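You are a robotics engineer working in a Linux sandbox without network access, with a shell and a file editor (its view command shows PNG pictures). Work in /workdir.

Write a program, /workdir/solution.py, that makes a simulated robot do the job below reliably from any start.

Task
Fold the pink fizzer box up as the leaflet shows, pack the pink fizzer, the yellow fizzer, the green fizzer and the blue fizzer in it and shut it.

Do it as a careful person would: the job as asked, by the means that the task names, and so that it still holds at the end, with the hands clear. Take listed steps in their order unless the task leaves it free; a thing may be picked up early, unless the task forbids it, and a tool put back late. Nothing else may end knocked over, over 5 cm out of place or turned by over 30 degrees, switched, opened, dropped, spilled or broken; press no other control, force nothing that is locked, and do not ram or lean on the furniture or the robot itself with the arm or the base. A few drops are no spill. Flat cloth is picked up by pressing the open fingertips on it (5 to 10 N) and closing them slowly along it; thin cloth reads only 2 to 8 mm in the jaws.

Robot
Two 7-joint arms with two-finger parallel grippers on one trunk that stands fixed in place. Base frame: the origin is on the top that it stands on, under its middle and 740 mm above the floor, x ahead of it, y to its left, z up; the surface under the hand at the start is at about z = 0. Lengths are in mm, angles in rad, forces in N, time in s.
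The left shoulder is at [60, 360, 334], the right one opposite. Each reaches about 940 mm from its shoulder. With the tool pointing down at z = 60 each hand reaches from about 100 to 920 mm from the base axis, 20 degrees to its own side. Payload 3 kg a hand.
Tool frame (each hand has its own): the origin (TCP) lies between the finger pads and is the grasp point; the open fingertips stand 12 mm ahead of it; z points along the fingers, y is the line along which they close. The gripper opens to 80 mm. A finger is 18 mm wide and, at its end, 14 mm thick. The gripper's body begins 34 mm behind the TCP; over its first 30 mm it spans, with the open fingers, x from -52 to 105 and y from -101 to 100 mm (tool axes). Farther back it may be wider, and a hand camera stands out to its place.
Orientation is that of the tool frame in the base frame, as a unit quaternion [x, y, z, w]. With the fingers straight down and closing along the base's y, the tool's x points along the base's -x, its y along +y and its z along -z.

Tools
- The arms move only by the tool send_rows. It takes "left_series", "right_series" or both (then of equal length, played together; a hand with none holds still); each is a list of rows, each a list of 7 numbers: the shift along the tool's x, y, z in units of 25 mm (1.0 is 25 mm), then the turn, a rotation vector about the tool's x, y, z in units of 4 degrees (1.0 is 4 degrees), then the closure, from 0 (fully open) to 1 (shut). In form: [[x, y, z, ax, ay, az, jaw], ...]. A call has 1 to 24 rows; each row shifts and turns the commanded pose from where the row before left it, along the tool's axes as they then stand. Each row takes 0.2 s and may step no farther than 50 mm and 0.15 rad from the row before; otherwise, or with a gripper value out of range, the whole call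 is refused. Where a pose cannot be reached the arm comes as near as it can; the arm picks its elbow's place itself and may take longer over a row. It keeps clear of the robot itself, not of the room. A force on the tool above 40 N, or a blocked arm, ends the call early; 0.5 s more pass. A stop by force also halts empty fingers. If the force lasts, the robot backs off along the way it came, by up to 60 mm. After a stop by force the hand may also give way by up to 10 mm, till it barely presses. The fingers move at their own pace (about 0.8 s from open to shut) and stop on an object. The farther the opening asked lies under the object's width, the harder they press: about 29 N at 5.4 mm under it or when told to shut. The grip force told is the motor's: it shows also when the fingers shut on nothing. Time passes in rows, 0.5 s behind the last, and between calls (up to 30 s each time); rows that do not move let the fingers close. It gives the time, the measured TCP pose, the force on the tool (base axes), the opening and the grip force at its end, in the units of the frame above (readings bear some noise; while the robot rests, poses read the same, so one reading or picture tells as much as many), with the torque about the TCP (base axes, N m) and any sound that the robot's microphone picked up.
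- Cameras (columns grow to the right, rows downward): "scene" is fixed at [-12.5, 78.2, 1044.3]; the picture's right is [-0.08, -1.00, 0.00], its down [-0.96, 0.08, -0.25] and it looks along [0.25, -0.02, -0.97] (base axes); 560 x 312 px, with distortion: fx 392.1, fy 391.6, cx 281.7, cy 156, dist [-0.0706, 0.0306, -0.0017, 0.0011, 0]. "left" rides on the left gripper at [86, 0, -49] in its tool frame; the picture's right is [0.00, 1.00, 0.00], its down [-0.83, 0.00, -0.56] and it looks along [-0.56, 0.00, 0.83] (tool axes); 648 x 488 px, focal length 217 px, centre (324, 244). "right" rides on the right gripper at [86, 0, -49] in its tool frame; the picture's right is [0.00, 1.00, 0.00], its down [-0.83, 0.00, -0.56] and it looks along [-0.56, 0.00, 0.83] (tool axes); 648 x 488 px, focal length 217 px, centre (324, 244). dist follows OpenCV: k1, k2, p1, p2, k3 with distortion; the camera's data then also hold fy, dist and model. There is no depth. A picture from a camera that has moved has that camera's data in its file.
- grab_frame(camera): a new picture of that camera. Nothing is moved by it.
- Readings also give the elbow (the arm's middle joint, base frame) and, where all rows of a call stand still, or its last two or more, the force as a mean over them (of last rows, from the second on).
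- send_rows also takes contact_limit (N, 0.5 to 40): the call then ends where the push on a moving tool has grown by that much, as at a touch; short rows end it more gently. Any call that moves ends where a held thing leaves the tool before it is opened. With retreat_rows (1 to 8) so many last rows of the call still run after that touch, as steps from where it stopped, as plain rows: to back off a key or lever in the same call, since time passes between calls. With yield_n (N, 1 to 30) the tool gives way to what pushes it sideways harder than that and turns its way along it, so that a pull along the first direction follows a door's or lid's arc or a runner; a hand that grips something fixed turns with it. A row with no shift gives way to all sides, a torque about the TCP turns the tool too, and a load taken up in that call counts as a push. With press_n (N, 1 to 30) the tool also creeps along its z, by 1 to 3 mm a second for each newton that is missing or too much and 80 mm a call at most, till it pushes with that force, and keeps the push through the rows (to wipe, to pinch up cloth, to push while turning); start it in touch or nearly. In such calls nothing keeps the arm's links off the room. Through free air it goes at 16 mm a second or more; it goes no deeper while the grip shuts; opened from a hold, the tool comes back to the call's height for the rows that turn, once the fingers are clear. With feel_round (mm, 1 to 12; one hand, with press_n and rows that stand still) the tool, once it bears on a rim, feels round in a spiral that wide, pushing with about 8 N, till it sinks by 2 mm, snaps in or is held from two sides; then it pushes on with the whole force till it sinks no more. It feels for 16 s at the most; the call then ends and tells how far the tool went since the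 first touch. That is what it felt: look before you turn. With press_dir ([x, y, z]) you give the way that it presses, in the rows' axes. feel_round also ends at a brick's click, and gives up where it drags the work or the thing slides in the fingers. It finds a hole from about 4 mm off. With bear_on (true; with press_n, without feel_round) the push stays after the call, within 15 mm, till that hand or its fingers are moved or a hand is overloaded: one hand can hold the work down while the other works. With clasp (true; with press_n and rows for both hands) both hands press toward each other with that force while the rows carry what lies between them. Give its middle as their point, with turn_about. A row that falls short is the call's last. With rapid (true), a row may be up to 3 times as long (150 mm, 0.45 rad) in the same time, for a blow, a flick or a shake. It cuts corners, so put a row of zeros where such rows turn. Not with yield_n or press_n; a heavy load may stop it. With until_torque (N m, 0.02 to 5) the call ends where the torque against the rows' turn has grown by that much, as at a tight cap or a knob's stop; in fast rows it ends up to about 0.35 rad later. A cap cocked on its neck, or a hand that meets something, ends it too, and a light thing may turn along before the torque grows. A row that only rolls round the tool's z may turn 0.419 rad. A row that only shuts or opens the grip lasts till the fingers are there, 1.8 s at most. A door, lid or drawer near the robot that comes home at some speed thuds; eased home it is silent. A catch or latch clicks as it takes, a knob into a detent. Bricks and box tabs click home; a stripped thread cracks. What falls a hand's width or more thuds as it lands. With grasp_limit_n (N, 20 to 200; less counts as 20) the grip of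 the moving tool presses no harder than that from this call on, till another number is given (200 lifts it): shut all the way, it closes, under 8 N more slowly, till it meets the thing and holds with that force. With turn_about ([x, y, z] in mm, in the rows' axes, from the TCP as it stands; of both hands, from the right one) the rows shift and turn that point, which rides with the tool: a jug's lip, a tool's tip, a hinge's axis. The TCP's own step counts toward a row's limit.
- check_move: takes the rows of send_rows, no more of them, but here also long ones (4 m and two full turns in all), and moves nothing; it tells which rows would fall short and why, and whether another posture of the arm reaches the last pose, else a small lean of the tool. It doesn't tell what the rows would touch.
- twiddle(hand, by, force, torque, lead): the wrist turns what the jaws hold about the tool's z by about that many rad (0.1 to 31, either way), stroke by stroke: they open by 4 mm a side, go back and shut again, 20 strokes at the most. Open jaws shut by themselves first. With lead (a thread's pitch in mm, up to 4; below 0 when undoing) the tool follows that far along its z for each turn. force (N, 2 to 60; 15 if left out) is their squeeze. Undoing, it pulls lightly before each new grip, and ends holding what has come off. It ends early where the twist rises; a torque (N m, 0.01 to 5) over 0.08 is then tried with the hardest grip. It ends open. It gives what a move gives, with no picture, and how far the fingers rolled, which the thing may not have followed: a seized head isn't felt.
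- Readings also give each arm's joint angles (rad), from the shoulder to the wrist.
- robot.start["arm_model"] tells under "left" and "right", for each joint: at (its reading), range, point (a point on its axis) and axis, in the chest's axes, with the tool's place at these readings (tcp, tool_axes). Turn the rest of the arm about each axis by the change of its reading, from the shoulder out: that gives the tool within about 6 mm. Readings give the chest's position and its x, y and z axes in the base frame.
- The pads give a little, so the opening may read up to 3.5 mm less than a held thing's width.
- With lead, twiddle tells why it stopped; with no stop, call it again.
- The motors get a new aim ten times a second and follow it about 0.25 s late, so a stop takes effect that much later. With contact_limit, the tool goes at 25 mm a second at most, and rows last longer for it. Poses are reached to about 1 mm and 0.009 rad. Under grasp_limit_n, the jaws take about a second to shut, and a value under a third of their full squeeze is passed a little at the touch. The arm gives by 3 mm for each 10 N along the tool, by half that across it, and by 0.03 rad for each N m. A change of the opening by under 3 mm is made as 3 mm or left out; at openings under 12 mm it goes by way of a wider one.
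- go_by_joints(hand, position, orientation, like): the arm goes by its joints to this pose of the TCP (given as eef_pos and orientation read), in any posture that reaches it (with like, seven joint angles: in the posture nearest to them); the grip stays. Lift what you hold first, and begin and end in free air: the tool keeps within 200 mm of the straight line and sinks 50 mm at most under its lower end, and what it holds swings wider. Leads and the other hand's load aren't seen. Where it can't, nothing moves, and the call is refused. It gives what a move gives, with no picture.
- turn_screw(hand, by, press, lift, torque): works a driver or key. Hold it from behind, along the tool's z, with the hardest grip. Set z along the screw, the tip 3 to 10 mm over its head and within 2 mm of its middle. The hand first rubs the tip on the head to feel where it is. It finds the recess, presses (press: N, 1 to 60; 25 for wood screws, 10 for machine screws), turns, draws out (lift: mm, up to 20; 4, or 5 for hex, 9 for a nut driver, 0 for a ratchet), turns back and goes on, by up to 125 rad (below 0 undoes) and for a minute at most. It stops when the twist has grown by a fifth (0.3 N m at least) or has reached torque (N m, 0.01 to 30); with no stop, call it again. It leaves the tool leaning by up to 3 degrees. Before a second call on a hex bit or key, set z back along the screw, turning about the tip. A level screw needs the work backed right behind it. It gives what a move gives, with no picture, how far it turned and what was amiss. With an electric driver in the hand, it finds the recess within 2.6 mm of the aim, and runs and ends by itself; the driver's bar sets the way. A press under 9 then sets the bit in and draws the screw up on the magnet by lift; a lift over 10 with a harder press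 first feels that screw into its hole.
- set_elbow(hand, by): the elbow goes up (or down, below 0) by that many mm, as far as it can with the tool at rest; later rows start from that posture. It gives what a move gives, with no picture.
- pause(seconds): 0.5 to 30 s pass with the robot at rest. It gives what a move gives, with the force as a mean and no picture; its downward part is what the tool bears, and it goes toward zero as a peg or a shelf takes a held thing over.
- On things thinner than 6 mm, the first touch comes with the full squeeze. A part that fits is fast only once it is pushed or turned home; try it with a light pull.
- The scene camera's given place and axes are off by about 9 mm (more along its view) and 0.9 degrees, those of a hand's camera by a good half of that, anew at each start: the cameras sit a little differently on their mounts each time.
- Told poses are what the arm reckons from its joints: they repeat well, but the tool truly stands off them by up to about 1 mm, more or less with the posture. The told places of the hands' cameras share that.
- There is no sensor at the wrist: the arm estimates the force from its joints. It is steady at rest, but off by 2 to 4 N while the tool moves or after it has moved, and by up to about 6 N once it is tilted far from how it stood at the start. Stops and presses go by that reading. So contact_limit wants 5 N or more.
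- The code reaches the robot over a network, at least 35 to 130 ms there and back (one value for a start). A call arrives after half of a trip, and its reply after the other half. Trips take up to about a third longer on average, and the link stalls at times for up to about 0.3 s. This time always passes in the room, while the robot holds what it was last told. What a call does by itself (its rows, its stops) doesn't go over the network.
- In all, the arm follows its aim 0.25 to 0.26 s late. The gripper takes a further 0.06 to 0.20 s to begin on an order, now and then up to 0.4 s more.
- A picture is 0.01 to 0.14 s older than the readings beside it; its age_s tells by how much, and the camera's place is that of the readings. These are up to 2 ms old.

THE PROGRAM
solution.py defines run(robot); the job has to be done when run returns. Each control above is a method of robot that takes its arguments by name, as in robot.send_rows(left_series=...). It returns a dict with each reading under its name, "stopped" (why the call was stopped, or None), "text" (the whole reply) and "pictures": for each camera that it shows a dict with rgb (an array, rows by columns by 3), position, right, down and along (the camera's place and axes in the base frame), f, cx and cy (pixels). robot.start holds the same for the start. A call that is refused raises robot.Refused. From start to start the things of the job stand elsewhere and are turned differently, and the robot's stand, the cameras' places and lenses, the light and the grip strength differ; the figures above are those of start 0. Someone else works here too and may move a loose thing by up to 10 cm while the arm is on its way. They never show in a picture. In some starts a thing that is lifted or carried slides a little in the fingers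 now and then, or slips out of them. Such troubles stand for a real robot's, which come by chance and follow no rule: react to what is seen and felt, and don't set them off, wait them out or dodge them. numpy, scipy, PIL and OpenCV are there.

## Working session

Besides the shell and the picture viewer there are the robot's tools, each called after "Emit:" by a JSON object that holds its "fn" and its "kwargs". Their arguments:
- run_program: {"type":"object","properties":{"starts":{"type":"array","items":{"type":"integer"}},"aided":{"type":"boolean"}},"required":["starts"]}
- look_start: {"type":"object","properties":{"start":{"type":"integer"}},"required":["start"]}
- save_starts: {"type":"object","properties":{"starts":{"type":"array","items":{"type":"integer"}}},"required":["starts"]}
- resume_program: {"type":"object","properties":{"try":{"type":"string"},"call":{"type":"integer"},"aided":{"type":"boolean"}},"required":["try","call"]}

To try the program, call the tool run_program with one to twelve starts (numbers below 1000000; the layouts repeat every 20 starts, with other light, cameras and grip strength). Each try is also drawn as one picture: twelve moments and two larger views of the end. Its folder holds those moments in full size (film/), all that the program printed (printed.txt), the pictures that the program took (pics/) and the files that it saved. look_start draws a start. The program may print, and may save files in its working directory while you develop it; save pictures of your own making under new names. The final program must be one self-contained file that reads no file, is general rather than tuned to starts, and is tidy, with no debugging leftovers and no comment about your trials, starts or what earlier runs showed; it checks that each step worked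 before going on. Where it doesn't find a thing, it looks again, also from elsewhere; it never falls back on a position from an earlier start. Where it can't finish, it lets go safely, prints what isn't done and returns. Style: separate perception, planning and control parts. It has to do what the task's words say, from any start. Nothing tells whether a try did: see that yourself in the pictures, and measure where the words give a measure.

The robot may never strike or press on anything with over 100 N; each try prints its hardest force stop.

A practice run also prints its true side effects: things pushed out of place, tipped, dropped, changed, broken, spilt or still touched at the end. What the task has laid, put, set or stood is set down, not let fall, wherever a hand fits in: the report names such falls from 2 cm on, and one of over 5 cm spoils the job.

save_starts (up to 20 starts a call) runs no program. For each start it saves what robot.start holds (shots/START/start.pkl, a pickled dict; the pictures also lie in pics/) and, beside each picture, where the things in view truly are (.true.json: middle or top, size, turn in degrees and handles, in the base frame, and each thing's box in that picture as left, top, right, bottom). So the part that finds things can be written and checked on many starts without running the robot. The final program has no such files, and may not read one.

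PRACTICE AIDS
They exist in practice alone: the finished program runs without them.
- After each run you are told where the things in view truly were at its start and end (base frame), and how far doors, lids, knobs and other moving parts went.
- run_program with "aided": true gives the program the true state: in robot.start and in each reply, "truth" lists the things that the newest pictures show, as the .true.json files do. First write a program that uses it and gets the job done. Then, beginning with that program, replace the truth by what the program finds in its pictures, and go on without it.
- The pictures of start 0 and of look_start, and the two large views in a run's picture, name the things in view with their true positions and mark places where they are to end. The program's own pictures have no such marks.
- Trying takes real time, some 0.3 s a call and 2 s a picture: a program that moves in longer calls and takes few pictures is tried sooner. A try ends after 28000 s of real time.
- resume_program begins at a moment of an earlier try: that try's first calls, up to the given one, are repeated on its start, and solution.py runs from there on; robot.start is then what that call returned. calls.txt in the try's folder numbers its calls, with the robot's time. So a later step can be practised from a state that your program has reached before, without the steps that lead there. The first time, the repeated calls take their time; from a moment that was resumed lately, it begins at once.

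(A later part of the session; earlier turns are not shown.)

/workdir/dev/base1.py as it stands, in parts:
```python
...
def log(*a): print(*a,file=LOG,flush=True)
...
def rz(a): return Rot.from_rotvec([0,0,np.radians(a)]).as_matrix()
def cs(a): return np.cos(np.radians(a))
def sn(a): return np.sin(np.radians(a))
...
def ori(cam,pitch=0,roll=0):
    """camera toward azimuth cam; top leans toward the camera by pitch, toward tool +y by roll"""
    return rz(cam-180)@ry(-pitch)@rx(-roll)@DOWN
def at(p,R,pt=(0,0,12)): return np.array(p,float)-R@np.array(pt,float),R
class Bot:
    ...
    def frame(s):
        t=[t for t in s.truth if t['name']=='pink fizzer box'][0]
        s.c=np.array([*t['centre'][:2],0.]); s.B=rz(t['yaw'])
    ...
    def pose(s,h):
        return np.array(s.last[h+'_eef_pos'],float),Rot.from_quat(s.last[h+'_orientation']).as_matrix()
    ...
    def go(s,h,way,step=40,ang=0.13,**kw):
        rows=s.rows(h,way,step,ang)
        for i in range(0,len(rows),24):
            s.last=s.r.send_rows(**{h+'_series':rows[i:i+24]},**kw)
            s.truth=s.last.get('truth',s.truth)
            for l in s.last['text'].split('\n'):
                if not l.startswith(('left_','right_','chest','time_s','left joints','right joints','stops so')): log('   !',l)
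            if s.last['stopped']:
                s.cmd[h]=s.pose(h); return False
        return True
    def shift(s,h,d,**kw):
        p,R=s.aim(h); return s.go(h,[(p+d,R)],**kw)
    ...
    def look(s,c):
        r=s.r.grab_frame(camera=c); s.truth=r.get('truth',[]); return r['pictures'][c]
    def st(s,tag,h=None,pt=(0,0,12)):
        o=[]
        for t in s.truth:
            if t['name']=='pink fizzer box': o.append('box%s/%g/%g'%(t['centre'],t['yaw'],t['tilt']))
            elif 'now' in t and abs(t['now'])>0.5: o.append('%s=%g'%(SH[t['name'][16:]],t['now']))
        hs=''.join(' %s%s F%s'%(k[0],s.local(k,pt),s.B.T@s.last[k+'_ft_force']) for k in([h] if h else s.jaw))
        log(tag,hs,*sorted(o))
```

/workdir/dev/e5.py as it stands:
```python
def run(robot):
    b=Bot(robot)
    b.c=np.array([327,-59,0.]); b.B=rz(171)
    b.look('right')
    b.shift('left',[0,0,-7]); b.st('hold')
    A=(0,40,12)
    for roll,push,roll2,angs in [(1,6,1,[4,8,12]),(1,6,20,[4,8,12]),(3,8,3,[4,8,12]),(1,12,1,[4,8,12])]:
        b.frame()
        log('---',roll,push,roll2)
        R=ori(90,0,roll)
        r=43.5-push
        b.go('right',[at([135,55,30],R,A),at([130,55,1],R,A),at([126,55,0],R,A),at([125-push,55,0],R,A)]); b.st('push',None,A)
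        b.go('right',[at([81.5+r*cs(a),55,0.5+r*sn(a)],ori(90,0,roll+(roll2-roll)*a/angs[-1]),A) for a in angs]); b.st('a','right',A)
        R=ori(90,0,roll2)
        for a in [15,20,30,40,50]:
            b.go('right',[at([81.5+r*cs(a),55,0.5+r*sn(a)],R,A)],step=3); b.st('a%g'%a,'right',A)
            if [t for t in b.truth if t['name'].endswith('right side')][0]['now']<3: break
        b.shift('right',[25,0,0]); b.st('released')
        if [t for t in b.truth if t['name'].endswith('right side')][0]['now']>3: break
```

Emit:
{"fn": "resume_program", "kwargs": {"try": "005_start13", "call": 10, "aided": true}}

```text
start 13: the program ran to its end; ended at 34 s after 18 calls; force stops 1, the hardest at 40 N; side effects: fizzer box is still touched; picture: runs/007_start13/film.png
truly, at the start (base frame, mm): pink fizzer box middle [327.0, -59.0, 2.0], turned 171.0 degrees; pink fizzer middle [332.0, 333.0, 13.0], turned 94.0 degrees; pink fizzer box inside top [327.0, -61.0, 3.0], turned 171.0 degrees; yellow fizzer middle [327.0, 409.0, 13.0], turned 94.0 degrees; green fizzer middle [256.0, 328.0, 13.0], turned 94.0 degrees; blue fizzer middle [251.0, 404.0, 13.0], turned 94.0 degrees; fizzer box leaflet middle [599.0, 249.0, 133.0], turned -88.0 degrees; pink fizzer box left front ear middle [443.0, 22.0, 2.0], turned to -0.0 degrees (shut 90.0, open 0.0); pink fizzer box left side middle [429.0, -75.0, 2.0], turned to 0.0 degrees (shut 90.0, open 0.0); pink fizzer box inner wall middle [349.0, 84.0, 2.0], turned to 0.0 degrees (shut 90.0, open 0.0); pink fizzer box wall top middle [345.0, 60.0, 2.0], turned to -0.0 degrees (shut 90.0, open 0.0); pink fizzer box front wall middle [341.0, 35.0, 2.0], turned to -0.0 degrees (shut 90.0, open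 0.0); fizzer tray middle [292.0, 368.0, 6.0], turned 94.0 degrees; pink fizzer box left back ear middle [414.0, -169.0, 2.0], turned to 0.0 degrees (shut 90.0, open 0.0); pink fizzer box right front ear middle [240.0, 53.0, 2.0], turned to -0.0 degrees (shut 90.0, open 0.0); pink fizzer box back wall middle [312.0, -154.0, 2.0], turned to -0.0 degrees (shut 90.0, open 0.0)
truly, at the end (base frame, mm): pink fizzer box middle [353.0, -60.0, 2.0], turned 176.0 degrees; pink fizzer box inside top [353.0, -62.0, 3.0], turned 176.0 degrees; pink fizzer box right back ear middle [244.0, -147.0, 2.0], turned to 0.9 degrees (shut 90.0, open 0.0); pink fizzer box front wall middle [360.0, 36.0, 2.0], turned to 0.2 degrees (shut 90.0, open 0.0); pink fizzer box right side middle [250.0, -53.0, 2.0], turned to 0.3 degrees (shut 90.0, open 0.0); pink fizzer box wall top middle [362.0, 60.0, 2.0], turned to -0.0 degrees (shut 90.0, open 0.0); pink fizzer box right front ear middle [258.0, 45.0, 2.0], turned to 0.0 degrees (shut 90.0, open 0.0); pink fizzer box inner wall middle [364.0, 85.0, 2.0], turned to -0.0 degrees (shut 90.0, open 0.0); pink fizzer box back wall middle [347.0, -155.0, 2.0], turned to -0.0 degrees (shut 90.0, open 0.0); pink fizzer box left front ear middle [463.0, 30.0, 2.0], turned to 0.0 degrees (shut 90.0, open 0.0); pink fizzer box left side middle [456.0, -67.0, 2.0], turned to 0.1 degrees (shut 90.0, open 0.0); pink fizzer box right lid wing middle [247.0, -242.0, 2.0], turned to 0.0 degrees (shut 90.0, open 0.0); pink fizzer box lid middle [340.0, -246.0, 2.0], turned to 0.0 degrees (shut 90.0, open 0.0); pink fizzer box left back ear middle [449.0, -162.0, 2.0], turned to 0.2 degrees (shut 90.0, open 0.0); pink fizzer box left lid wing middle [433.0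, -255.0, 2.0], turned to 0.0 degrees (shut 90.0, open 0.0); pink fizzer box lid flap middle [334.0, -331.0, 2.0], turned to 0.0 degrees (shut 90.0, open 0.0)
truly, parts that move: pink fizzer box left front ear turns from 90 (shut) to 0 (open) degrees: -0 at the start, -0 to -0 on the way, 0 at the end; pink fizzer box left side turns from 90 (shut) to 0 (open) degrees: 0 at the start, 0 to 0.1 on the way, 0.1 at the end; pink fizzer box inner wall turns from 90 (shut) to 0 (open) degrees: 0 at the start, 0 to 0 on the way, -0 at the end; pink fizzer box wall top turns from 90 (shut) to 0 (open) degrees: -0 at the start, -0 to -0 on the way, -0 at the end; pink fizzer box front wall turns from 90 (shut) to 0 (open) degrees: -0 at the start, -0 to 0.2 on the way, 0.2 at the end; pink fizzer box left back ear turns from 90 (shut) to 0 (open) degrees: 0 at the start, 0 to 0.2 on the way, 0.2 at the end; pink fizzer box right front ear turns from 90 (shut) to 0 (open) degrees: -0 at the start, -0 to -0 on the way, 0 at the end; pink fizzer box back wall turns from 90 (shut) to 0 (open) degrees: -0 at the start, -0 to 0.1 on the way, -0 at the end
```

```bash
cd /workdir; d=$(ls -d runs/*|tail -1); cat $d/log.txt
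```

```text
hold  l[ -0.5 -50.    4.2] F[ 6.5 -4.6 27.4] r[92.5 54.8 10.6] F[ 2.2 -1.5 -1.7] box[327.0, -60.0, 2.0]/171/0
--- 1 6 1
   ! stopped in row 4 (left hand): the force on the tool passed its limit at 40 N (the readings are from after the stop); the commanded pose is now the measured one
push  l[-40.2 -50.5   4.8] F[-0.2  0.6 -1.7] r[123.   56.1   1.8] F[3.3 0.3 2.1] box[330.0, -60.0, 2.0]/172/0
a  r[118.9  55.3   8.4] F[ 1.9 -1.4 -1.1] box[331.0, -60.0, 2.0]/172/0
a15  r[118.   55.1  10.3] F[ 1.  -0.5 -1.1] box[331.0, -60.0, 2.0]/172/0
released  l[ -0.5 -50.8   4.6] F[-0.  -0.5 -1.6] r[103.4  55.   11.2] F[ 1.4  0.6 -1.1] box[331.0, -60.0, 2.0]/172/0
--- 1 6 20
push  l[-37.5 -49.8   4.6] F[ 0.6 -1.1  0.1] r[119.9  54.8   1.1] F[4.4 2.1 5.8] box[336.0, -61.0, 2.0]/173/0
a  r[118.4  54.4   8.6] F[ 0.2 -0.3 -1. ] box[336.0, -61.0, 2.0]/173/0
a15  r[118.3  54.6  10.2] F[ 1.8  1.5 -2.1] box[336.0, -61.0, 2.0]/173/0
released  l[  2.6 -50.2   4.6] F[-0.3 -0.1 -1.3] r[106.1  54.9  23.4] F[ 0.8  0.4 -0.7] box[336.0, -61.0, 2.0]/173/0
--- 3 8 3
push  l[-33.6 -49.7   4.5] F[-0.6  0.2 -1.8] r[119.3  55.6   0.7] F[4.7 0.1 4.3] box[341.0, -60.0, 2.0]/174/0
a  r[116.7  55.2   7.6] F[ 0.6 -2.3 -0.1] box[343.0, -60.0, 2.0]/174/0
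a15  r[116.3  55.1   9.5] F[ 1.3 -1.7  0.1] box[343.0, -60.0, 2.0]/174/0
released  l[  6.6 -50.7   4.6] F[ 0.1  0.5 -1.4] r[101.1  55.   11.5] F[ 1.1 -0.3 -1.8] box[343.0, -60.0, 2.0]/174/0
--- 1 12 1
push  l[-27.3 -47.2   4.6] F[-0.3  0.8 -2.5] r[113.4  55.2   1.3] F[4.3 1.6 8.5] RBe=0.9 box[353.0, -60.0, 2.0]/176/0
a  r[112.2  54.9   7.3] F[ 3.   0.4 -0.7] RBe=0.9 box[353.0, -60.0, 2.0]/176/0
a15  r[112.2  55.    8.8] F[ 1.8 -0.  -1.1] RBe=0.9 box[353.0, -60.0, 2.0]/176/0
released  l[ 12.6 -49.1   4.6] F[-0.5  0.5 -1.5] r[97.3 54.8  9.7] F[ 1.7 -1.1 -0.8] RBe=0.9 box[353.0, -60.0, 2.0]/176/0
```

```bash
cd /workdir && sed -i "s/b.shift('left',\[0,0,-7\])/b.shift('left',[0,0,-4.5])/; s/at(\[126,55,0\],R,A),at(\[125-push,55,0\],R,A)/at([126,55,.7],R,A),at([125-push\/2,55,.7],R,A),at([125-push,55,.7],R,A)/" dev/e5.py; cat dev/base1.py dev/e5.py > solution.py
```

```text
(no output)
```

Emit:
{"fn": "resume_program", "kwargs": {"try": "005_start13", "call": 10, "aided": true}}

```text
start 13: the program ran to its end; ended at 35 s after 18 calls; force stops 2, the hardest at 40 N; side effects: none; picture: runs/008_start13/film.png
truly, at the start (base frame, mm): pink fizzer box middle [327.0, -59.0, 2.0], turned 171.0 degrees; pink fizzer middle [332.0, 333.0, 13.0], turned 94.0 degrees; pink fizzer box inside top [327.0, -61.0, 3.0], turned 171.0 degrees; yellow fizzer middle [327.0, 409.0, 13.0], turned 94.0 degrees; green fizzer middle [256.0, 328.0, 13.0], turned 94.0 degrees; blue fizzer middle [251.0, 404.0, 13.0], turned 94.0 degrees; fizzer box leaflet middle [599.0, 249.0, 133.0], turned -88.0 degrees; pink fizzer box left front ear middle [443.0, 22.0, 2.0], turned to -0.0 degrees (shut 90.0, open 0.0); pink fizzer box left side middle [429.0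, -75.0, 2.0], turned to 0.0 degrees (shut 90.0, open 0.0); pink fizzer box inner wall middle [349.0, 84.0, 2.0], turned to 0.0 degrees (shut 90.0, open 0.0); pink fizzer box wall top middle [345.0, 60.0, 2.0], turned to -0.0 degrees (shut 90.0, open 0.0); pink fizzer box front wall middle [341.0, 35.0, 2.0], turned to -0.0 degrees (shut 90.0, open 0.0); fizzer tray middle [292.0, 368.0, 6.0], turned 94.0 degrees; pink fizzer box left back ear middle [414.0, -169.0, 2.0], turned to 0.0 degrees (shut 90.0, open 0.0); pink fizzer box right front ear middle [240.0, 53.0, 2.0], turned to -0.0 degrees (shut 90.0, open 0.0); pink fizzer box back wall middle [312.0, -154.0, 2.0], turned to -0.0 degrees (shut 90.0, open 0.0)
truly, at the end (base frame, mm): pink fizzer box middle [357.0, -61.0, 2.0], turned 175.0 degrees; pink fizzer box inside top [357.0, -63.0, 3.0], turned 175.0 degrees; pink fizzer box right back ear middle [246.0, -146.0, 2.0], turned to 0.8 degrees (shut 90.0, open 0.0); pink fizzer box front wall middle [365.0, 34.0, 2.0], turned to 0.2 degrees (shut 90.0, open 0.0); pink fizzer box right side middle [254.0, -52.0, 2.0], turned to 0.1 degrees (shut 90.0, open 0.0); pink fizzer box wall top middle [368.0, 59.0, 2.0], turned to -0.0 degrees (shut 90.0, open 0.0); pink fizzer box right front ear middle [263.0, 46.0, 2.0], turned to 0.1 degrees (shut 90.0, open 0.0); pink fizzer box inner wall middle [370.0, 84.0, 2.0], turned to -0.0 degrees (shut 90.0, open 0.0); pink fizzer box back wall middle [348.0, -156.0, 2.0], turned to -0.0 degrees (shut 90.0, open 0.0); pink fizzer box right lid wing middle [247.0, -241.0, 2.0], turned to 0.0 degrees (shut 90.0, open 0.0); pink fizzer box left front ear middle [468.0, 27.0, 2.0], turned to 0.1 degrees (shut 90.0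, open 0.0); pink fizzer box left side middle [460.0, -70.0, 2.0], turned to 0.1 degrees (shut 90.0, open 0.0); pink fizzer box lid middle [340.0, -246.0, 2.0], turned to 0.0 degrees (shut 90.0, open 0.0); pink fizzer box left back ear middle [451.0, -165.0, 2.0], turned to 0.2 degrees (shut 90.0, open 0.0); pink fizzer box left lid wing middle [433.0, -258.0, 2.0], turned to 0.0 degrees (shut 90.0, open 0.0); pink fizzer box lid flap middle [333.0, -332.0, 2.0], turned to 0.0 degrees (shut 90.0, open 0.0)
truly, parts that move: pink fizzer box left front ear turns from 90 (shut) to 0 (open) degrees: -0 at the start, -0 to 0.1 on the way, 0.1 at the end; pink fizzer box left side turns from 90 (shut) to 0 (open) degrees: 0 at the start, 0 to 0.1 on the way, 0.1 at the end; pink fizzer box inner wall turns from 90 (shut) to 0 (open) degrees: 0 at the start, 0 to 0 on the way, -0 at the end; pink fizzer box wall top turns from 90 (shut) to 0 (open) degrees: -0 at the start, -0 to -0 on the way, -0 at the end; pink fizzer box front wall turns from 90 (shut) to 0 (open) degrees: -0 at the start, -0 to 0.2 on the way, 0.2 at the end; pink fizzer box left back ear turns from 90 (shut) to 0 (open) degrees: 0 at the start, 0 to 0.2 on the way, 0.2 at the end; pink fizzer box right front ear turns from 90 (shut) to 0 (open) degrees: -0 at the start, -0 to 0.1 on the way, 0.1 at the end; pink fizzer box back wall turns from 90 (shut) to 0 (open) degrees: -0 at the start, -0 to 0.1 on the way, -0 at the end
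```

```bash
cd /workdir; d=$(ls -d runs/*|tail -1); cat $d/log.txt
```

```text
hold  l[ -0.5 -50.1   4.3] F[ 4.6 -3.6 19.6] r[92.5 54.9 10.6] F[ 2.1 -1.5 -1.8] box[327.0, -60.0, 2.0]/171/0
--- 1 6 1
   ! stopped in row 5 (left hand): the force on the tool passed its limit at 40 N (the readings are from after the stop); the commanded pose is now the measured one
push  l[-40.5 -50.8   4.6] F[-0.6  0.5 -2. ] r[123.9  55.7   1.8] F[ 1.2 -1.2  0.2] box[329.0, -60.0, 2.0]/172/0
a  r[118.4  54.9   7.9] F[-0.1 -2.3 -0.2] box[331.0, -60.0, 2.0]/173/0
a15  r[117.6  54.9   9.8] F[-0.2  0.2 -0.4] box[331.0, -60.0, 2.0]/173/0
released  l[ -0.8 -50.7   4.6] F[-0.7  0.1 -1.1] r[102.2  55.   10.8] F[-0.1 -0.6 -1.3] box[331.0, -60.0, 2.0]/173/0
--- 1 6 20
   ! stopped in row 4 (right hand): the force on the tool passed its limit at 40 N (the readings are from after the stop); the commanded pose is now the measured one
push  l[-38.2 -48.6   4.6] F[ 0.2  0.7 -1.1] r[128.8  55.2   2. ] F[ 3.1  2.  -1.8] box[332.0, -60.0, 2.0]/173/0
a  r[118.  55.   8.] F[ 0.9 -0.8 -1.1] box[336.0, -60.0, 2.0]/174/0
a15  r[117.   55.1   9.9] F[ 2.4  1.2 -2.3] box[336.0, -60.0, 2.0]/174/0
released  l[  1.6 -50.    4.6] F[-0.2  0.3 -1.3] r[105.1  55.1  23.7] F[-0.4 -0.1 -0.7] box[336.0, -60.0, 2.0]/174/0
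--- 3 8 3
push  l[-34.1 -47.1   4.7] F[ 0.1  0.9 -2.4] r[117.2  55.3   0.9] F[3.3 0.2 0.9] box[343.0, -60.0, 2.0]/175/0
a  r[115.6  55.1   7.7] F[ 0.2 -0.2 -1.3] box[344.0, -60.0, 2.0]/175/0
a15  r[115.6  55.2   9.1] F[ 1.4  0.  -0.5] box[344.0, -60.0, 2.0]/175/0
released  l[  5.7 -49.1   4.7] F[-0.1  0.9 -2.5] r[100.6  55.2  11.4] F[ 0.8  0.4 -1.7] box[344.0, -60.0, 2.0]/175/0
--- 1 12 1
push  l[-26.9 -45.8   4.8] F[-0.5  0.6 -2.4] r[112.7  54.9   1.5] F[2.  0.2 2.2] RBe=0.8 box[356.0, -61.0, 2.0]/175/0
a  r[112.5  55.2   6. ] F[ 3.2 -1.7 -1.7] RBe=0.8 box[357.0, -61.0, 2.0]/175/0
a15  r[111.3  55.    8.1] F[ 1.  -0.5  0.7] RBe=0.8 box[357.0, -61.0, 2.0]/175/0
released  l[ 12.9 -48.5   4.7] F[-0.4  0.5 -2.3] r[96.2 55.4  9.2] F[ 1.5 -0.9  0.9] RBe=0.8 box[357.0, -61.0, 2.0]/175/0
```

```bash
cd /workdir && cat > dev/e5.py <<'EOF'
def run(robot):
    b=Bot(robot)
    b.c=np.array([327,-59,0.]); b.B=rz(171)
    b.look('right')
    RH=ori(-90,15)
    A=(0,40,12)
    ang=lambda:[t for t in b.truth if t['name'].endswith('right side')][0]['now']
    for roll,push,roll2,angs in [(2.5,8,2.5,[3,6,9]),(2.5,8,20,[3,6,9]),(2.5,12,2.5,[3,6,9])]:
        b.shift('left',[0,0,15]); b.frame()
        b.go('left',[at([0,-55,15],RH),at([0,-55,8],RH)]); b.go('left',[at([0,-55,-4],RH)],step=2)
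        log('---',roll,push,roll2)
        R=ori(90,5,roll)
        r=43.5-push
        b.go('right',[at([135,35,30],R,A),at([130,35,5],R,A)])
        b.go('right',[at([128,35,1.5],R,A),at([126,35,1.5],R,A),at([125-push,35,1.5],R,A)],step=1.5); b.st('push',None,A)
        b.go('right',[at([81.5+r*cs(a),35,1+r*sn(a)],ori(90,5,roll+(roll2-roll)*a/angs[-1]),A) for a in angs]); b.st('a',None,A)
        R=ori(90,5,roll2)
        for a in [12,15,20,30,40,50]:
            b.go('right',[at([81.5+r*cs(a),35,1+r*sn(a)],R,A)],step=3); b.st('a%g'%a,None,A)
            if ang()<3: break
        b.shift('right',[25,0,0]); b.st('released')
        if ang()>3: break
EOF
cat dev/base1.py dev/e5.py > solution.py
```

```text
(no output)
```

Emit:
{"fn": "resume_program", "kwargs": {"try": "005_start13", "call": 10, "aided": true}}

```text
start 13: the program ran to its end; ended at 48 s after 25 calls; force stops 0; side effects: fizzer box is still touched; picture: runs/009_start13/film.png
truly, at the start (base frame, mm): pink fizzer box middle [327.0, -59.0, 2.0], turned 171.0 degrees; pink fizzer middle [332.0, 333.0, 13.0], turned 94.0 degrees; pink fizzer box inside top [327.0, -61.0, 3.0], turned 171.0 degrees; yellow fizzer middle [327.0, 409.0, 13.0], turned 94.0 degrees; green fizzer middle [256.0, 328.0, 13.0], turned 94.0 degrees; blue fizzer middle [251.0, 404.0, 13.0], turned 94.0 degrees; fizzer box leaflet middle [599.0, 249.0, 133.0], turned -88.0 degrees; pink fizzer box left front ear middle [443.0, 22.0, 2.0], turned to -0.0 degrees (shut 90.0, open 0.0); pink fizzer box left side middle [429.0, -75.0, 2.0], turned to 0.0 degrees (shut 90.0, open 0.0); pink fizzer box inner wall middle [349.0, 84.0, 2.0], turned to 0.0 degrees (shut 90.0, open 0.0); pink fizzer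 box wall top middle [345.0, 60.0, 2.0], turned to -0.0 degrees (shut 90.0, open 0.0); pink fizzer box front wall middle [341.0, 35.0, 2.0], turned to -0.0 degrees (shut 90.0, open 0.0); fizzer tray middle [292.0, 368.0, 6.0], turned 94.0 degrees; pink fizzer box left back ear middle [414.0, -169.0, 2.0], turned to 0.0 degrees (shut 90.0, open 0.0); pink fizzer box right front ear middle [240.0, 53.0, 2.0], turned to -0.0 degrees (shut 90.0, open 0.0); pink fizzer box back wall middle [312.0, -154.0, 2.0], turned to -0.0 degrees (shut 90.0, open 0.0)
truly, at the end (base frame, mm): pink fizzer box middle [336.0, -62.0, 2.0], turned 173.0 degrees; pink fizzer box inside top [336.0, -64.0, 3.0], turned 173.0 degrees; green fizzer middle [256.0, 328.0, 13.0], turned 94.0 degrees; blue fizzer middle [251.0, 404.0, 13.0], turned 94.0 degrees; pink fizzer box right side middle [234.0, -50.0, 2.0], turned to 1.1 degrees (shut 90.0, open 0.0); pink fizzer box front wall middle [347.0, 33.0, 2.0], turned to 0.1 degrees (shut 90.0, open 0.0); pink fizzer box right back ear middle [223.0, -144.0, 2.0], turned to 0.0 degrees (shut 90.0, open 0.0); pink fizzer box wall top middle [350.0, 58.0, 2.0], turned to -0.0 degrees (shut 90.0, open 0.0); pink fizzer box inner wall middle [353.0, 82.0, 2.0], turned to -0.0 degrees (shut 90.0, open 0.0); pink fizzer box right front ear middle [245.0, 47.0, 2.0], turned to 0.0 degrees (shut 90.0, open 0.0); pink fizzer box left front ear middle [450.0, 23.0, 2.0], turned to 0.0 degrees (shut 90.0, open 0.0); pink fizzer box left side middle [439.0, -74.0, 2.0], turned to 0.0 degrees (shut 90.0, open 0.0); pink fizzer box back wall middle [325.0, -157.0, 2.0], turned to -0.0 degrees (shut 90.0, open 0.0); pink fizzer box right lid wing middle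 [221.0, -239.0, 2.0], turned to 0.0 degrees (shut 90.0, open 0.0); pink fizzer box left back ear middle [427.0, -168.0, 2.0], turned to 0.0 degrees (shut 90.0, open 0.0); pink fizzer box lid middle [314.0, -247.0, 2.0], turned to 0.0 degrees (shut 90.0, open 0.0)
truly, parts that move: pink fizzer box left front ear turns from 90 (shut) to 0 (open) degrees: -0 at the start, -0 to -0 on the way, 0 at the end; pink fizzer box left side turns from 90 (shut) to 0 (open) degrees: 0 at the start, 0 to 0 on the way, 0 at the end; pink fizzer box inner wall turns from 90 (shut) to 0 (open) degrees: 0 at the start, 0 to 0 on the way, -0 at the end; pink fizzer box wall top turns from 90 (shut) to 0 (open) degrees: -0 at the start, -0 to -0 on the way, -0 at the end; pink fizzer box front wall turns from 90 (shut) to 0 (open) degrees: -0 at the start, -0 to 0.1 on the way, 0.1 at the end; pink fizzer box left back ear turns from 90 (shut) to 0 (open) degrees: 0 at the start, 0 to 0 on the way, 0 at the end; pink fizzer box right front ear turns from 90 (shut) to 0 (open) degrees: -0 at the start, -0 to -0 on the way, 0 at the end; pink fizzer box back wall turns from 90 (shut) to 0 (open) degrees: -0 at the start, -0 to -0 on the way, -0 at the end
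```

```bash
cd /workdir; d=$(ls -d runs/*|tail -1); cat $d/log.txt
```

```text
--- 2.5 8 2.5
push  l[-41.9 -54.4   4.7] F[ 3.3 -5.3 35.4] r[121.7  36.5   1.7] F[13.1  0.6  1.6] box[329.0, -60.0, 2.0]/172/0
a  l[-42.3 -54.5   4.7] F[ 1.9 -4.8 33.9] r[117.2  35.5   6.6] F[ 0.4  1.4 -1.1] Rs=1.1 box[330.0, -61.0, 2.0]/172/0
a12  l[-42.3 -54.5   4.7] F[ 2.  -4.9 34.4] r[116.8  35.3   8. ] F[ 0.7  0.8 -1.5] Rs=1.1 box[330.0, -61.0, 2.0]/172/0
released  l[ -2.3 -54.1   4.7] F[ 2.  -4.9 34.6] r[101.5  34.9  10.2] F[0.4 0.7 0.8] Rs=1.1 box[330.0, -61.0, 2.0]/172/0
--- 2.5 8 20
push  l[-41.6 -54.3   4.9] F[ 5.9 -2.1 34.5] r[122.1  35.9   1.6] F[11.7  1.7  0.4] Rs=0.9 box[331.0, -61.0, 2.0]/172/0
a  l[-42.1 -54.4   4.8] F[ 4.  -1.5 34.7] r[116.3  34.4   6.5] F[ 1.3 -0.8 -1.6] box[332.0, -61.0, 2.0]/172/0
a12  l[-42.1 -54.4   4.8] F[ 3.8 -1.4 34.8] r[116.5  34.7   7.6] F[ 3.7 -0.4 -0.8] box[332.0, -61.0, 2.0]/172/0
released  l[ -2.1 -54.    4.8] F[ 3.6 -1.  34.2] r[103.6  36.6  22.2] F[ 1.9 -1.1 -0.6] box[332.0, -61.0, 2.0]/172/0
--- 2.5 12 2.5
push  l[-42.3 -54.5   4.7] F[ 1.7 -3.9 34.1] r[119.9  36.6   1.6] F[13.4  3.6  1.6] box[335.0, -62.0, 2.0]/173/0
a  l[-43.3 -54.9   4.9] F[-0.4 -3.3 33.2] r[118.4  36.3   5.3] F[13.   2.4 -0.4] Rs=3 box[336.0, -62.0, 2.0]/173/0
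a12  l[-43.3 -55.    4.9] F[-0.4 -3.3 33.5] r[112.7  35.5   6.9] F[ 2.7  0.2 -0.9] Rs=1.1 box[336.0, -62.0, 2.0]/173/0
released  l[ -3.3 -54.3   4.8] F[-0.6 -3.3 33.2] r[97.4 35.2  8.8] F[ 0.6 -0.  -0.9] Rs=1.1 box[336.0, -62.0, 2.0]/173/0
```

```bash
cd /workdir && cat > dev/e5.py <<'EOF'
def run(robot):
    b=Bot(robot)
    b.c=np.array([327,-59,0.]); b.B=rz(171)
    b.look('right')
    RH=ori(-90,15)
    A=(0,40,12)
    ang=lambda:[t for t in b.truth if t['name'].endswith('right side')][0]['now']
    for roll,push in [(2.,7),(2,7),(2,10)]:
        b.shift('left',[0,0,15]); b.frame()
        b.go('left',[at([0,-55,15],RH),at([0,-55,8],RH)]); b.go('left',[at([0,-55,-3],RH)],step=2)
        log('---',roll,push)
        R=ori(90,0,roll); y=45
        r=43.5-push
        b.go('right',[at([135,y,30],R,A),at([130,y,5],R,A)])
        b.go('right',[at([128,y,0],R,A),at([126,y,0],R,A),at([125-push,y,0],R,A)],step=1.5); b.st('push',None,A)
        for a in [2,3.5,5,6.5,8,10,12,14,16,18,20,23,26,30,35,40,45,50]:
            b.go('right',[at([81.5+r*cs(a),y,r*sn(a)],R,A)],step=1); b.st('a%g'%a,'right',A)
            if a>7 and ang()<2: break
        b.shift('right',[25,0,0]); b.st('released')
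        if ang()>3: break
EOF
cat dev/base1.py dev/e5.py > solution.py
```

```text
(no output)
```

Emit:
{"fn": "resume_program", "kwargs": {"try": "005_start13", "call": 10, "aided": true}}

```text
start 13: the program ran to its end; ended at 66 s after 44 calls; force stops 1, the hardest at 40 N; side effects: fizzer box is still touched; picture: runs/010_start13/film.png
truly, at the start (base frame, mm): pink fizzer box middle [327.0, -59.0, 2.0], turned 171.0 degrees; pink fizzer middle [332.0, 333.0, 13.0], turned 94.0 degrees; pink fizzer box inside top [327.0, -61.0, 3.0], turned 171.0 degrees; yellow fizzer middle [327.0, 409.0, 13.0], turned 94.0 degrees; green fizzer middle [256.0, 328.0, 13.0], turned 94.0 degrees; blue fizzer middle [251.0, 404.0, 13.0], turned 94.0 degrees; fizzer box leaflet middle [599.0, 249.0, 133.0], turned -88.0 degrees; pink fizzer box left front ear middle [443.0, 22.0, 2.0], turned to -0.0 degrees (shut 90.0, open 0.0); pink fizzer box left side middle [429.0, -75.0, 2.0], turned to 0.0 degrees (shut 90.0, open 0.0); pink fizzer box inner wall middle [349.0, 84.0, 2.0], turned to 0.0 degrees (shut 90.0, open 0.0); pink fizzer box wall top middle [345.0, 60.0, 2.0], turned to -0.0 degrees (shut 90.0, open 0.0); pink fizzer box front wall middle [341.0, 35.0, 2.0], turned to -0.0 degrees (shut 90.0, open 0.0); fizzer tray middle [292.0, 368.0, 6.0], turned 94.0 degrees; pink fizzer box left back ear middle [414.0, -169.0, 2.0], turned to 0.0 degrees (shut 90.0, open 0.0); pink fizzer box right front ear middle [240.0, 53.0, 2.0], turned to -0.0 degrees (shut 90.0, open 0.0); pink fizzer box back wall middle [312.0, -154.0, 2.0], turned to -0.0 degrees (shut 90.0, open 0.0)
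truly, at the end (base frame, mm): pink fizzer box middle [340.0, -59.0, 2.0], turned 175.0 degrees; pink fizzer box inside top [340.0, -61.0, 3.0], turned 175.0 degrees; green fizzer middle [256.0, 328.0, 13.0], turned 94.0 degrees; blue fizzer middle [251.0, 404.0, 13.0], turned 94.0 degrees; pink fizzer box front wall middle [349.0, 37.0, 2.0], turned to 0.1 degrees (shut 90.0, open 0.0); pink fizzer box right side middle [238.0, -49.0, 2.0], turned to 0.8 degrees (shut 90.0, open 0.0); pink fizzer box right back ear middle [229.0, -144.0, 2.0], turned to 0.0 degrees (shut 90.0, open 0.0); pink fizzer box wall top middle [351.0, 61.0, 2.0], turned to -0.0 degrees (shut 90.0, open 0.0); pink fizzer box inner wall middle [353.0, 86.0, 2.0], turned to -0.0 degrees (shut 90.0, open 0.0); pink fizzer box right front ear middle [247.0, 48.0, 2.0], turned to 0.0 degrees (shut 90.0, open 0.0); pink fizzer box left front ear middle [452.0, 29.0, 2.0], turned to 0.1 degrees (shut 90.0, open 0.0); pink fizzer box back wall middle [332.0, -154.0, 2.0], turned to -0.0 degrees (shut 90.0, open 0.0); pink fizzer box left side middle [443.0, -68.0, 2.0], turned to 0.0 degrees (shut 90.0, open 0.0); pink fizzer box right lid wing middle [230.0, -239.0, 2.0], turned to 0.0 degrees (shut 90.0, open 0.0); pink fizzer box lid middle [323.0, -244.0, 2.0], turned to 0.0 degrees (shut 90.0, open 0.0); pink fizzer box left back ear middle [434.0, -163.0, 2.0], turned to 0.0 degrees (shut 90.0, open 0.0)
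truly, parts that move: pink fizzer box left front ear turns from 90 (shut) to 0 (open) degrees: -0 at the start, -0 to 0.1 on the way, 0.1 at the end; pink fizzer box left side turns from 90 (shut) to 0 (open) degrees: 0 at the start, 0 to 0 on the way, 0 at the end; pink fizzer box inner wall turns from 90 (shut) to 0 (open) degrees: 0 at the start, 0 to 0 on the way, -0 at the end; pink fizzer box wall top turns from 90 (shut) to 0 (open) degrees: -0 at the start, -0 to -0 on the way, -0 at the end; pink fizzer box front wall turns from 90 (shut) to 0 (open) degrees: -0 at the start, -0 to 0.1 on the way, 0.1 at the end; pink fizzer box left back ear turns from 90 (shut) to 0 (open) degrees: 0 at the start, 0 to 0 on the way, 0 at the end; pink fizzer box right front ear turns from 90 (shut) to 0 (open) degrees: -0 at the start, -0 to -0 on the way, 0 at the end; pink fizzer box back wall turns from 90 (shut) to 0 (open) degrees: -0 at the start, -0 to -0 on the way, -0 at the end
```

```bash
cd /workdir; d=$(ls -d runs/*|tail -1); cat $d/log.txt
```

```text
--- 2.0 7
push  l[-41.9 -54.4   4.9] F[ 3.1 -4.3 32. ] r[122.4  46.1   0.8] F[12.6  3.3  6.4] box[329.0, -60.0, 2.0]/172/0
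a2  r[122.2  46.2   1.2] F[10.6  4.   0.8] Rs=0.6 box[329.0, -60.0, 2.0]/172/0
a3.5  r[122.   46.5   1.4] F[10.6  4.2  0.4] Rs=0.8 box[329.0, -60.0, 2.0]/172/0
a5  r[121.5  46.4   2.7] F[10.1  2.8  0.7] Rs=2.4 box[329.0, -60.0, 2.0]/172/0
a6.5  r[121.6  46.4   3.7] F[11.   1.5  0. ] Rs=3.9 box[329.0, -60.0, 2.0]/172/0
a8  r[121.4  46.5   4.6] F[10.7  1.2 -1.5] Rs=5.3 box[329.0, -60.0, 2.0]/172/0
a10  r[120.9  46.6   5.9] F[10.   1.1 -2. ] Rs=6.7 box[329.0, -60.0, 2.0]/172/0
a12  r[121.   46.8   6.6] F[10.6  1.  -2.2] Rs=8 box[330.0, -60.0, 2.0]/172/0
a14  r[120.4  46.9   7.4] F[ 9.9  0.9 -2.8] Rs=9.2 box[330.0, -60.0, 2.0]/172/0
a16  r[120.2  46.9   8.3] F[10.1  1.5 -3.3] Rs=10.3 box[330.0, -60.0, 2.0]/172/0
a18  r[119.8  47.    9.5] F[10.4  3.2 -3.1] Rs=11.9 box[330.0, -60.0, 2.0]/172/0
a20  r[115.6  44.9  12.5] F[ 1.1 -1.8 -0.8] box[330.0, -60.0, 2.0]/172/0
released  l[ -2.8 -54.2   4.8] F[ 0.6 -3.9 31.8] r[101.1  44.9  14. ] F[ 1.3 -0.5 -0.1] box[330.0, -60.0, 2.0]/172/0
--- 2 7
push  l[-41.1 -55.    4.8] F[ 4.5 -3.5 31.8] r[122.7  45.6   0.7] F[10.2  2.4  5.9] box[331.0, -61.0, 2.0]/172/0
a2  r[121.9  46.1   0.8] F[ 7.7 -0.3  1.9] box[331.0, -61.0, 2.0]/172/0
a3.5  r[121.6  46.    1.6] F[ 6.6  0.1 -0.7] Rs=1.1 box[331.0, -61.0, 2.0]/172/0
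a5  r[121.7  46.    2.8] F[ 7.4  0.4 -2.4] Rs=2.8 box[331.0, -61.0, 2.0]/172/0
a6.5  r[121.6  46.    3. ] F[ 7.7  0.4 -2.7] Rs=3 box[332.0, -61.0, 2.0]/172/0
a8  r[121.4  46.2   4.4] F[ 6.4  0.1 -3.2] Rs=4.8 box[332.0, -61.0, 2.0]/172/0
a10  r[121.1  46.2   5.7] F[ 5.7  0.3 -3.5] Rs=6.5 box[332.0, -61.0, 2.0]/173/0
a12  r[120.8  46.2   6.7] F[ 5.7  1.4 -3.1] Rs=7.8 box[332.0, -61.0, 2.0]/173/0
a14  r[117.6  45.    8.7] F[ 1.6 -1.3 -1.7] box[332.0, -61.0, 2.0]/173/0
released  l[ -2.  -54.7   4.8] F[ 1.5 -2.8 31.1] r[102.3  44.5  10.5] F[ 0.6 -0.3 -0.4] box[332.0, -61.0, 2.0]/173/0
--- 2 10
   ! stopped in row 2 (left hand): the force on the tool passed its limit at 40 N (the readings are from after the stop); the commanded pose is now the measured one
push  l[-39.7 -55.4   5.3] F[-0.3 -1.5  0.6] r[117.2  44.8   0.8] F[7.7 1.9 2.9] box[338.0, -59.0, 2.0]/174/0
a2  r[114.8  44.2   0.7] F[ 3.9  1.2 -0.8] box[340.0, -59.0, 2.0]/175/0
a3.5  r[114.8  44.3   1.6] F[ 2.5  0.8 -0.3] Rs=0.7 box[340.0, -59.0, 2.0]/175/0
a5  r[114.6  44.2   2.7] F[ 1.1 -0.6 -0.4] Rs=0.8 box[340.0, -59.0, 2.0]/175/0
a6.5  r[114.8  44.1   3.6] F[ 0.4 -1.7 -1.8] Rs=0.8 box[340.0, -59.0, 2.0]/175/0
a8  r[114.9  44.2   4.5] F[-0.7 -2.3 -1.2] Rs=0.8 box[340.0, -59.0, 2.0]/175/0
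released  l[  0.4 -55.1   5.3] F[ 0.4 -0.3  0.5] r[99.9 44.   6.1] F[-0.  -1.6  0.3] Rs=0.8 box[340.0, -59.0, 2.0]/175/0
```

```bash
cd /workdir && cat > dev/e5.py <<'EOF'
def run(robot):
    b=Bot(robot)
    b.c=np.array([327,-59,0.]); b.B=rz(171)
    RH=ori(-90,15)
    A=(0,-40,12)
    ang=lambda:[t for t in b.truth if t['name'].endswith('back wall')][0]['now']
    b.shift('left',[0,0,15]); b.shift('right',[0,0,50])
    b.go('left',[at([0,-30,15],RH),at([0,-30,8],RH)]); b.go('left',[at([0,-30,-1],RH)],step=2)
    b.go('right',[at([-50,200,220],ori(0,0,0))]); b.look('right')
    R=ori(0,0,-2)
    b.go('right',[at([0,300,30],R,A),at([0,295,5],R,A)])
    b.go('right',[at([0,293,0],R,A),at([0,282,0],R,A)],step=1.5); b.st('push',None,A)
    r=208
    for a in [1,2,4,6,8,10,12,14,16,18,20,23,26,30,35,40,45,50]:
        R=ori(0,0,-2+a*0.9)
        b.go('right',[at([0,74+r*cs(a),r*sn(a)],R,A)],step=3); b.st('a%g %.1f %.1f'%(a,74+r*cs(a),r*sn(a)),'right',A)
        if a>7 and ang()<2: break
    b.shift('right',[0,25,0]); b.st('released')
    b.look('scene')
EOF
cat dev/base1.py dev/e5.py > solution.py
```

```text
(no output)
```

Emit:
{"fn": "resume_program", "kwargs": {"try": "005_start13", "call": 10, "aided": true}}

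```text
start 13: the program ran to its end; ended at 36 s after 15 calls; force stops 0; side effects: fizzer box is still touched; picture: runs/011_start13/film.png
truly, at the start (base frame, mm): pink fizzer box middle [327.0, -59.0, 2.0], turned 171.0 degrees; pink fizzer middle [332.0, 333.0, 13.0], turned 94.0 degrees; pink fizzer box inside top [327.0, -61.0, 3.0], turned 171.0 degrees; yellow fizzer middle [327.0, 409.0, 13.0], turned 94.0 degrees; green fizzer middle [256.0, 328.0, 13.0], turned 94.0 degrees; blue fizzer middle [251.0, 404.0, 13.0], turned 94.0 degrees; fizzer box leaflet middle [599.0, 249.0, 133.0], turned -88.0 degrees; pink fizzer box left front ear middle [443.0, 22.0, 2.0], turned to -0.0 degrees (shut 90.0, open 0.0); pink fizzer box left side middle [429.0, -75.0, 2.0], turned to 0.0 degrees (shut 90.0, open 0.0); pink fizzer box inner wall middle [349.0, 84.0, 2.0], turned to 0.0 degrees (shut 90.0, open 0.0); pink fizzer box wall top middle [345.0, 60.0, 2.0], turned to -0.0 degrees (shut 90.0, open 0.0); pink fizzer box front wall middle [341.0, 35.0, 2.0], turned to -0.0 degrees (shut 90.0, open 0.0); fizzer tray middle [292.0, 368.0, 6.0], turned 94.0 degrees; pink fizzer box left back ear middle [414.0, -169.0, 2.0], turned to 0.0 degrees (shut 90.0, open 0.0); pink fizzer box right front ear middle [240.0, 53.0, 2.0], turned to -0.0 degrees (shut 90.0, open 0.0); pink fizzer box back wall middle [312.0, -154.0, 2.0], turned to -0.0 degrees (shut 90.0, open 0.0)
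truly, at the end (base frame, mm): pink fizzer box middle [327.0, -60.0, 2.0], turned 171.0 degrees; pink fizzer box inside top [327.0, -62.0, 3.0], turned 171.0 degrees; green fizzer middle [256.0, 328.0, 13.0], turned 94.0 degrees; blue fizzer middle [251.0, 404.0, 13.0], turned 94.0 degrees; pink fizzer box front wall middle [342.0, 35.0, 2.0], turned to 0.0 degrees (shut 90.0, open 0.0); pink fizzer box wall top middle [346.0, 59.0, 2.0], turned to -0.0 degrees (shut 90.0, open 0.0); pink fizzer box left side middle [429.0, -76.0, 2.0], turned to 0.0 degrees (shut 90.0, open 0.0); pink fizzer box right side middle [225.0, -44.0, 2.0], turned to 0.0 degrees (shut 90.0, open 0.0); pink fizzer box inner wall middle [349.0, 84.0, 2.0], turned to -0.0 degrees (shut 90.0, open 0.0); pink fizzer box left front ear middle [444.0, 21.0, 2.0], turned to 0.0 degrees (shut 90.0, open 0.0); pink fizzer box right front ear middle [240.0, 52.0, 2.0], turned to 0.0 degrees (shut 90.0, open 0.0); pink fizzer box back wall middle [313.0, -155.0, 2.0], turned to 0.0 degrees (shut 90.0, open 0.0); pink fizzer box lid flap middle [286.0, -329.0, 2.0], turned to -0.0 degrees (shut 90.0, open 0.0); pink fizzer box lid middle [299.0, -244.0, 2.0], turned to -0.0 degrees (shut 90.0, open 0.0); pink fizzer box left back ear middle [414.0, -169.0, 2.0], turned to 0.0 degrees (shut 90.0, open 0.0); pink fizzer box right back ear middle [211.0, -138.0, 2.0], turned to 0.0 degrees (shut 90.0, open 0.0)
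truly, parts that move: pink fizzer box left front ear turns from 90 (shut) to 0 (open) degrees: -0 at the start, -0 to -0 on the way, 0 at the end; pink fizzer box left side turns from 90 (shut) to 0 (open) degrees: 0 at the start, 0 to 0 on the way, 0 at the end; pink fizzer box inner wall turns from 90 (shut) to 0 (open) degrees: 0 at the start, 0 to 0 on the way, -0 at the end; pink fizzer box wall top turns from 90 (shut) to 0 (open) degrees: -0 at the start, -0 to -0 on the way, -0 at the end; pink fizzer box front wall turns from 90 (shut) to 0 (open) degrees: -0 at the start, -0 to -0 on the way, 0 at the end; pink fizzer box left back ear turns from 90 (shut) to 0 (open) degrees: 0 at the start, 0 to 0 on the way, 0 at the end; pink fizzer box right front ear turns from 90 (shut) to 0 (open) degrees: -0 at the start, -0 to -0 on the way, 0 at the end; pink fizzer box back wall turns from 90 (shut) to 0 (open) degrees: -0 at the start, -0 to -0 on the way, 0 at the end
```

```bash
cd /workdir; d=$(ls -d runs/*|tail -1); cat $d/log.txt
```

```text
   ! right hand out of reach, approached as far as the arm can: row 4 (row 4: joint 4 at its end (1 is at the shoulder); short by 23.0 mm and 0.0 rad)
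push  l[ 39.9 -29.7   5. ] F[ 6.2 -3.7 25.2] r[-22.7 260.  109.6] F[ 0.7  0.  -1.2] box[327.0, -60.0, 2.0]/171/0
a1 282.0 3.6  r[-22.2 260.4 112.7] F[-0.1  0.2 -2.7] box[327.0, -60.0, 2.0]/171/0
a2 281.9 7.3  r[-22.2 259.4 117. ] F[ 1.9 -0.8 -0.4] box[327.0, -60.0, 2.0]/171/0
a4 281.5 14.5  r[-22.2 258.8 123.9] F[-0.8 -1.6 -1.3] box[327.0, -60.0, 2.0]/171/0
a6 280.9 21.7  r[-22.6 258.7 131.6] F[ 1.6 -1.  -1.6] box[327.0, -60.0, 2.0]/171/0
a8 280.0 28.9  r[-22.  258.  138.4] F[ 1.   0.2 -2.1] box[327.0, -60.0, 2.0]/171/0
released  l[ -0.2 -29.6   5. ] F[ 5.6 -3.3 25.2] r[-22.7 242.9 134.4] F[ 0.3 -1.9 -2. ] box[327.0, -60.0, 2.0]/171/0
```

```bash
cd /workdir && python3 - <<'EOF'
s=open('dev/base1.py').read()
s=s.replace("if s.last['stopped']:\n                s.cmd[h]=s.pose(h); return False","if s.last['stopped'] or 'out of reach' in s.last['text']:\n                s.cmd[h]=s.pose(h)\n                if 'contact_limit' not in kw: s.st('ABORT'); s.look('scene'); s.look(h); raise SystemExit\n                return False")
open('dev/base1.py','w').write(s)
EOF
cat > dev/e5.py <<'EOF'
def run(robot):
    b=Bot(robot)
    b.c=np.array([327,-59,0.]); b.B=rz(171)
    RH=ori(90,15)
    A=(0,40,12)
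    ang=lambda:[t for t in b.truth if t['name'].endswith('front wall')][0]['now']
    b.shift('left',[0,0,15]); b.shift('left',[0,-90,100]); b.shift('right',[0,0,30])
    b.go('right',[at([0,55,15],RH),at([0,55,8],RH)]); b.go('right',[at([0,55,-1],RH)],step=2)
    R=ori(0,0,2)
    b.go('left',[at([0,-180,120],R,A)]); b.look('left')
    b.go('left',[at([0,-178,30],R,A),at([0,-173,5],R,A)])
    b.go('left',[at([0,-170,0],R,A),at([0,-159,0],R,A)],step=1.5); b.st('push',None,A)
    r=85
    for a in [2,4,6,8,10,12,14,16,18,20,23,26,30,35,40,45,50]:
        R=ori(0,min(a*2,20),2+max(0,a-8)*.8); r=85-a*.15
        b.go('left',[at([0,-74-r*cs(a),r*sn(a)],R,A)],step=2,ang=0.03); b.st('a%g %.1f %.1f'%(a,-74-r*cs(a),r*sn(a)),'left',A)
        if a>7 and ang()<1: break
    b.look('left')
    b.shift('left',[0,-25,0]); b.st('released')
    b.look('scene')
EOF
cat dev/base1.py dev/e5.py > solution.py
```

```text
(no output)
```

Emit:
{"fn": "resume_program", "kwargs": {"try": "005_start13", "call": 10, "aided": true}}

```text
start 13: the program ran to its end; ended at 51 s after 29 calls; force stops 0; side effects: fizzer box is still touched; picture: runs/012_start13/film.png
truly, at the start (base frame, mm): pink fizzer box middle [327.0, -59.0, 2.0], turned 171.0 degrees; pink fizzer middle [332.0, 333.0, 13.0], turned 94.0 degrees; pink fizzer box inside top [327.0, -61.0, 3.0], turned 171.0 degrees; yellow fizzer middle [327.0, 409.0, 13.0], turned 94.0 degrees; green fizzer middle [256.0, 328.0, 13.0], turned 94.0 degrees; blue fizzer middle [251.0, 404.0, 13.0], turned 94.0 degrees; fizzer box leaflet middle [599.0, 249.0, 133.0], turned -88.0 degrees; pink fizzer box left front ear middle [443.0, 22.0, 2.0], turned to -0.0 degrees (shut 90.0, open 0.0); pink fizzer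 box left side middle [429.0, -75.0, 2.0], turned to 0.0 degrees (shut 90.0, open 0.0); pink fizzer box inner wall middle [349.0, 84.0, 2.0], turned to 0.0 degrees (shut 90.0, open 0.0); pink fizzer box wall top middle [345.0, 60.0, 2.0], turned to -0.0 degrees (shut 90.0, open 0.0); pink fizzer box front wall middle [341.0, 35.0, 2.0], turned to -0.0 degrees (shut 90.0, open 0.0); fizzer tray middle [292.0, 368.0, 6.0], turned 94.0 degrees; pink fizzer box left back ear middle [414.0, -169.0, 2.0], turned to 0.0 degrees (shut 90.0, open 0.0); pink fizzer box right front ear middle [240.0, 53.0, 2.0], turned to -0.0 degrees (shut 90.0, open 0.0); pink fizzer box back wall middle [312.0, -154.0, 2.0], turned to -0.0 degrees (shut 90.0, open 0.0)
truly, at the end (base frame, mm): pink fizzer box middle [327.0, -62.0, 2.0], turned 171.0 degrees; pink fizzer middle [332.0, 333.0, 13.0], turned 94.0 degrees; pink fizzer box inside top [327.0, -63.0, 3.0], turned 171.0 degrees; yellow fizzer middle [327.0, 409.0, 13.0], turned 94.0 degrees; green fizzer middle [256.0, 328.0, 13.0], turned 94.0 degrees; blue fizzer middle [251.0, 404.0, 13.0], turned 94.0 degrees; pink fizzer box back wall middle [312.0, -156.0, 2.0], turned to 0.3 degrees (shut 90.0, open 0.0); pink fizzer box inner wall middle [349.0, 79.0, 19.0], turned to 0.5 degrees (shut 90.0, open 0.0); pink fizzer box wall top middle [345.0, 57.0, 11.0], turned to 8.3 degrees (shut 90.0, open 0.0); pink fizzer box front wall middle [341.0, 33.0, 6.0], turned to 10.9 degrees (shut 90.0, open 0.0); pink fizzer box left back ear middle [414.0, -171.0, 2.0], turned to 1.2 degrees (shut 90.0, open 0.0); pink fizzer box right back ear middle [211.0, -140.0, 2.0], turned to 1.2 degrees (shut 90.0, open 0.0); pink fizzer box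 left side middle [429.0, -77.0, 2.0], turned to 0.1 degrees (shut 90.0, open 0.0); pink fizzer box right side middle [225.0, -46.0, 2.0], turned to 0.1 degrees (shut 90.0, open 0.0); pink fizzer box lid middle [298.0, -246.0, 2.0], turned to -0.3 degrees (shut 90.0, open 0.0); pink fizzer box right front ear middle [240.0, 51.0, 2.0], turned to 0.0 degrees (shut 90.0, open 0.0)
truly, parts that move: pink fizzer box left front ear turns from 90 (shut) to 0 (open) degrees: -0 at the start, -0 to -0 on the way, 0 at the end; pink fizzer box left side turns from 90 (shut) to 0 (open) degrees: 0 at the start, 0 to 0.1 on the way, 0.1 at the end; pink fizzer box inner wall turns from 90 (shut) to 0 (open) degrees: 0 at the start, 0 to 14.9 on the way, 0.5 at the end; pink fizzer box wall top turns from 90 (shut) to 0 (open) degrees: -0 at the start, -0 to 22.5 on the way, 8.3 at the end; pink fizzer box front wall turns from 90 (shut) to 0 (open) degrees: -0 at the start, -0 to 33.9 on the way, 10.9 at the end; pink fizzer box left back ear turns from 90 (shut) to 0 (open) degrees: 0 at the start, 0 to 1.2 on the way, 1.2 at the end; pink fizzer box right front ear turns from 90 (shut) to 0 (open) degrees: -0 at the start, -0 to -0 on the way, 0 at the end; pink fizzer box back wall turns from 90 (shut) to 0 (open) degrees: -0 at the start, -0 to 0.4 on the way, 0.3 at the end
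```

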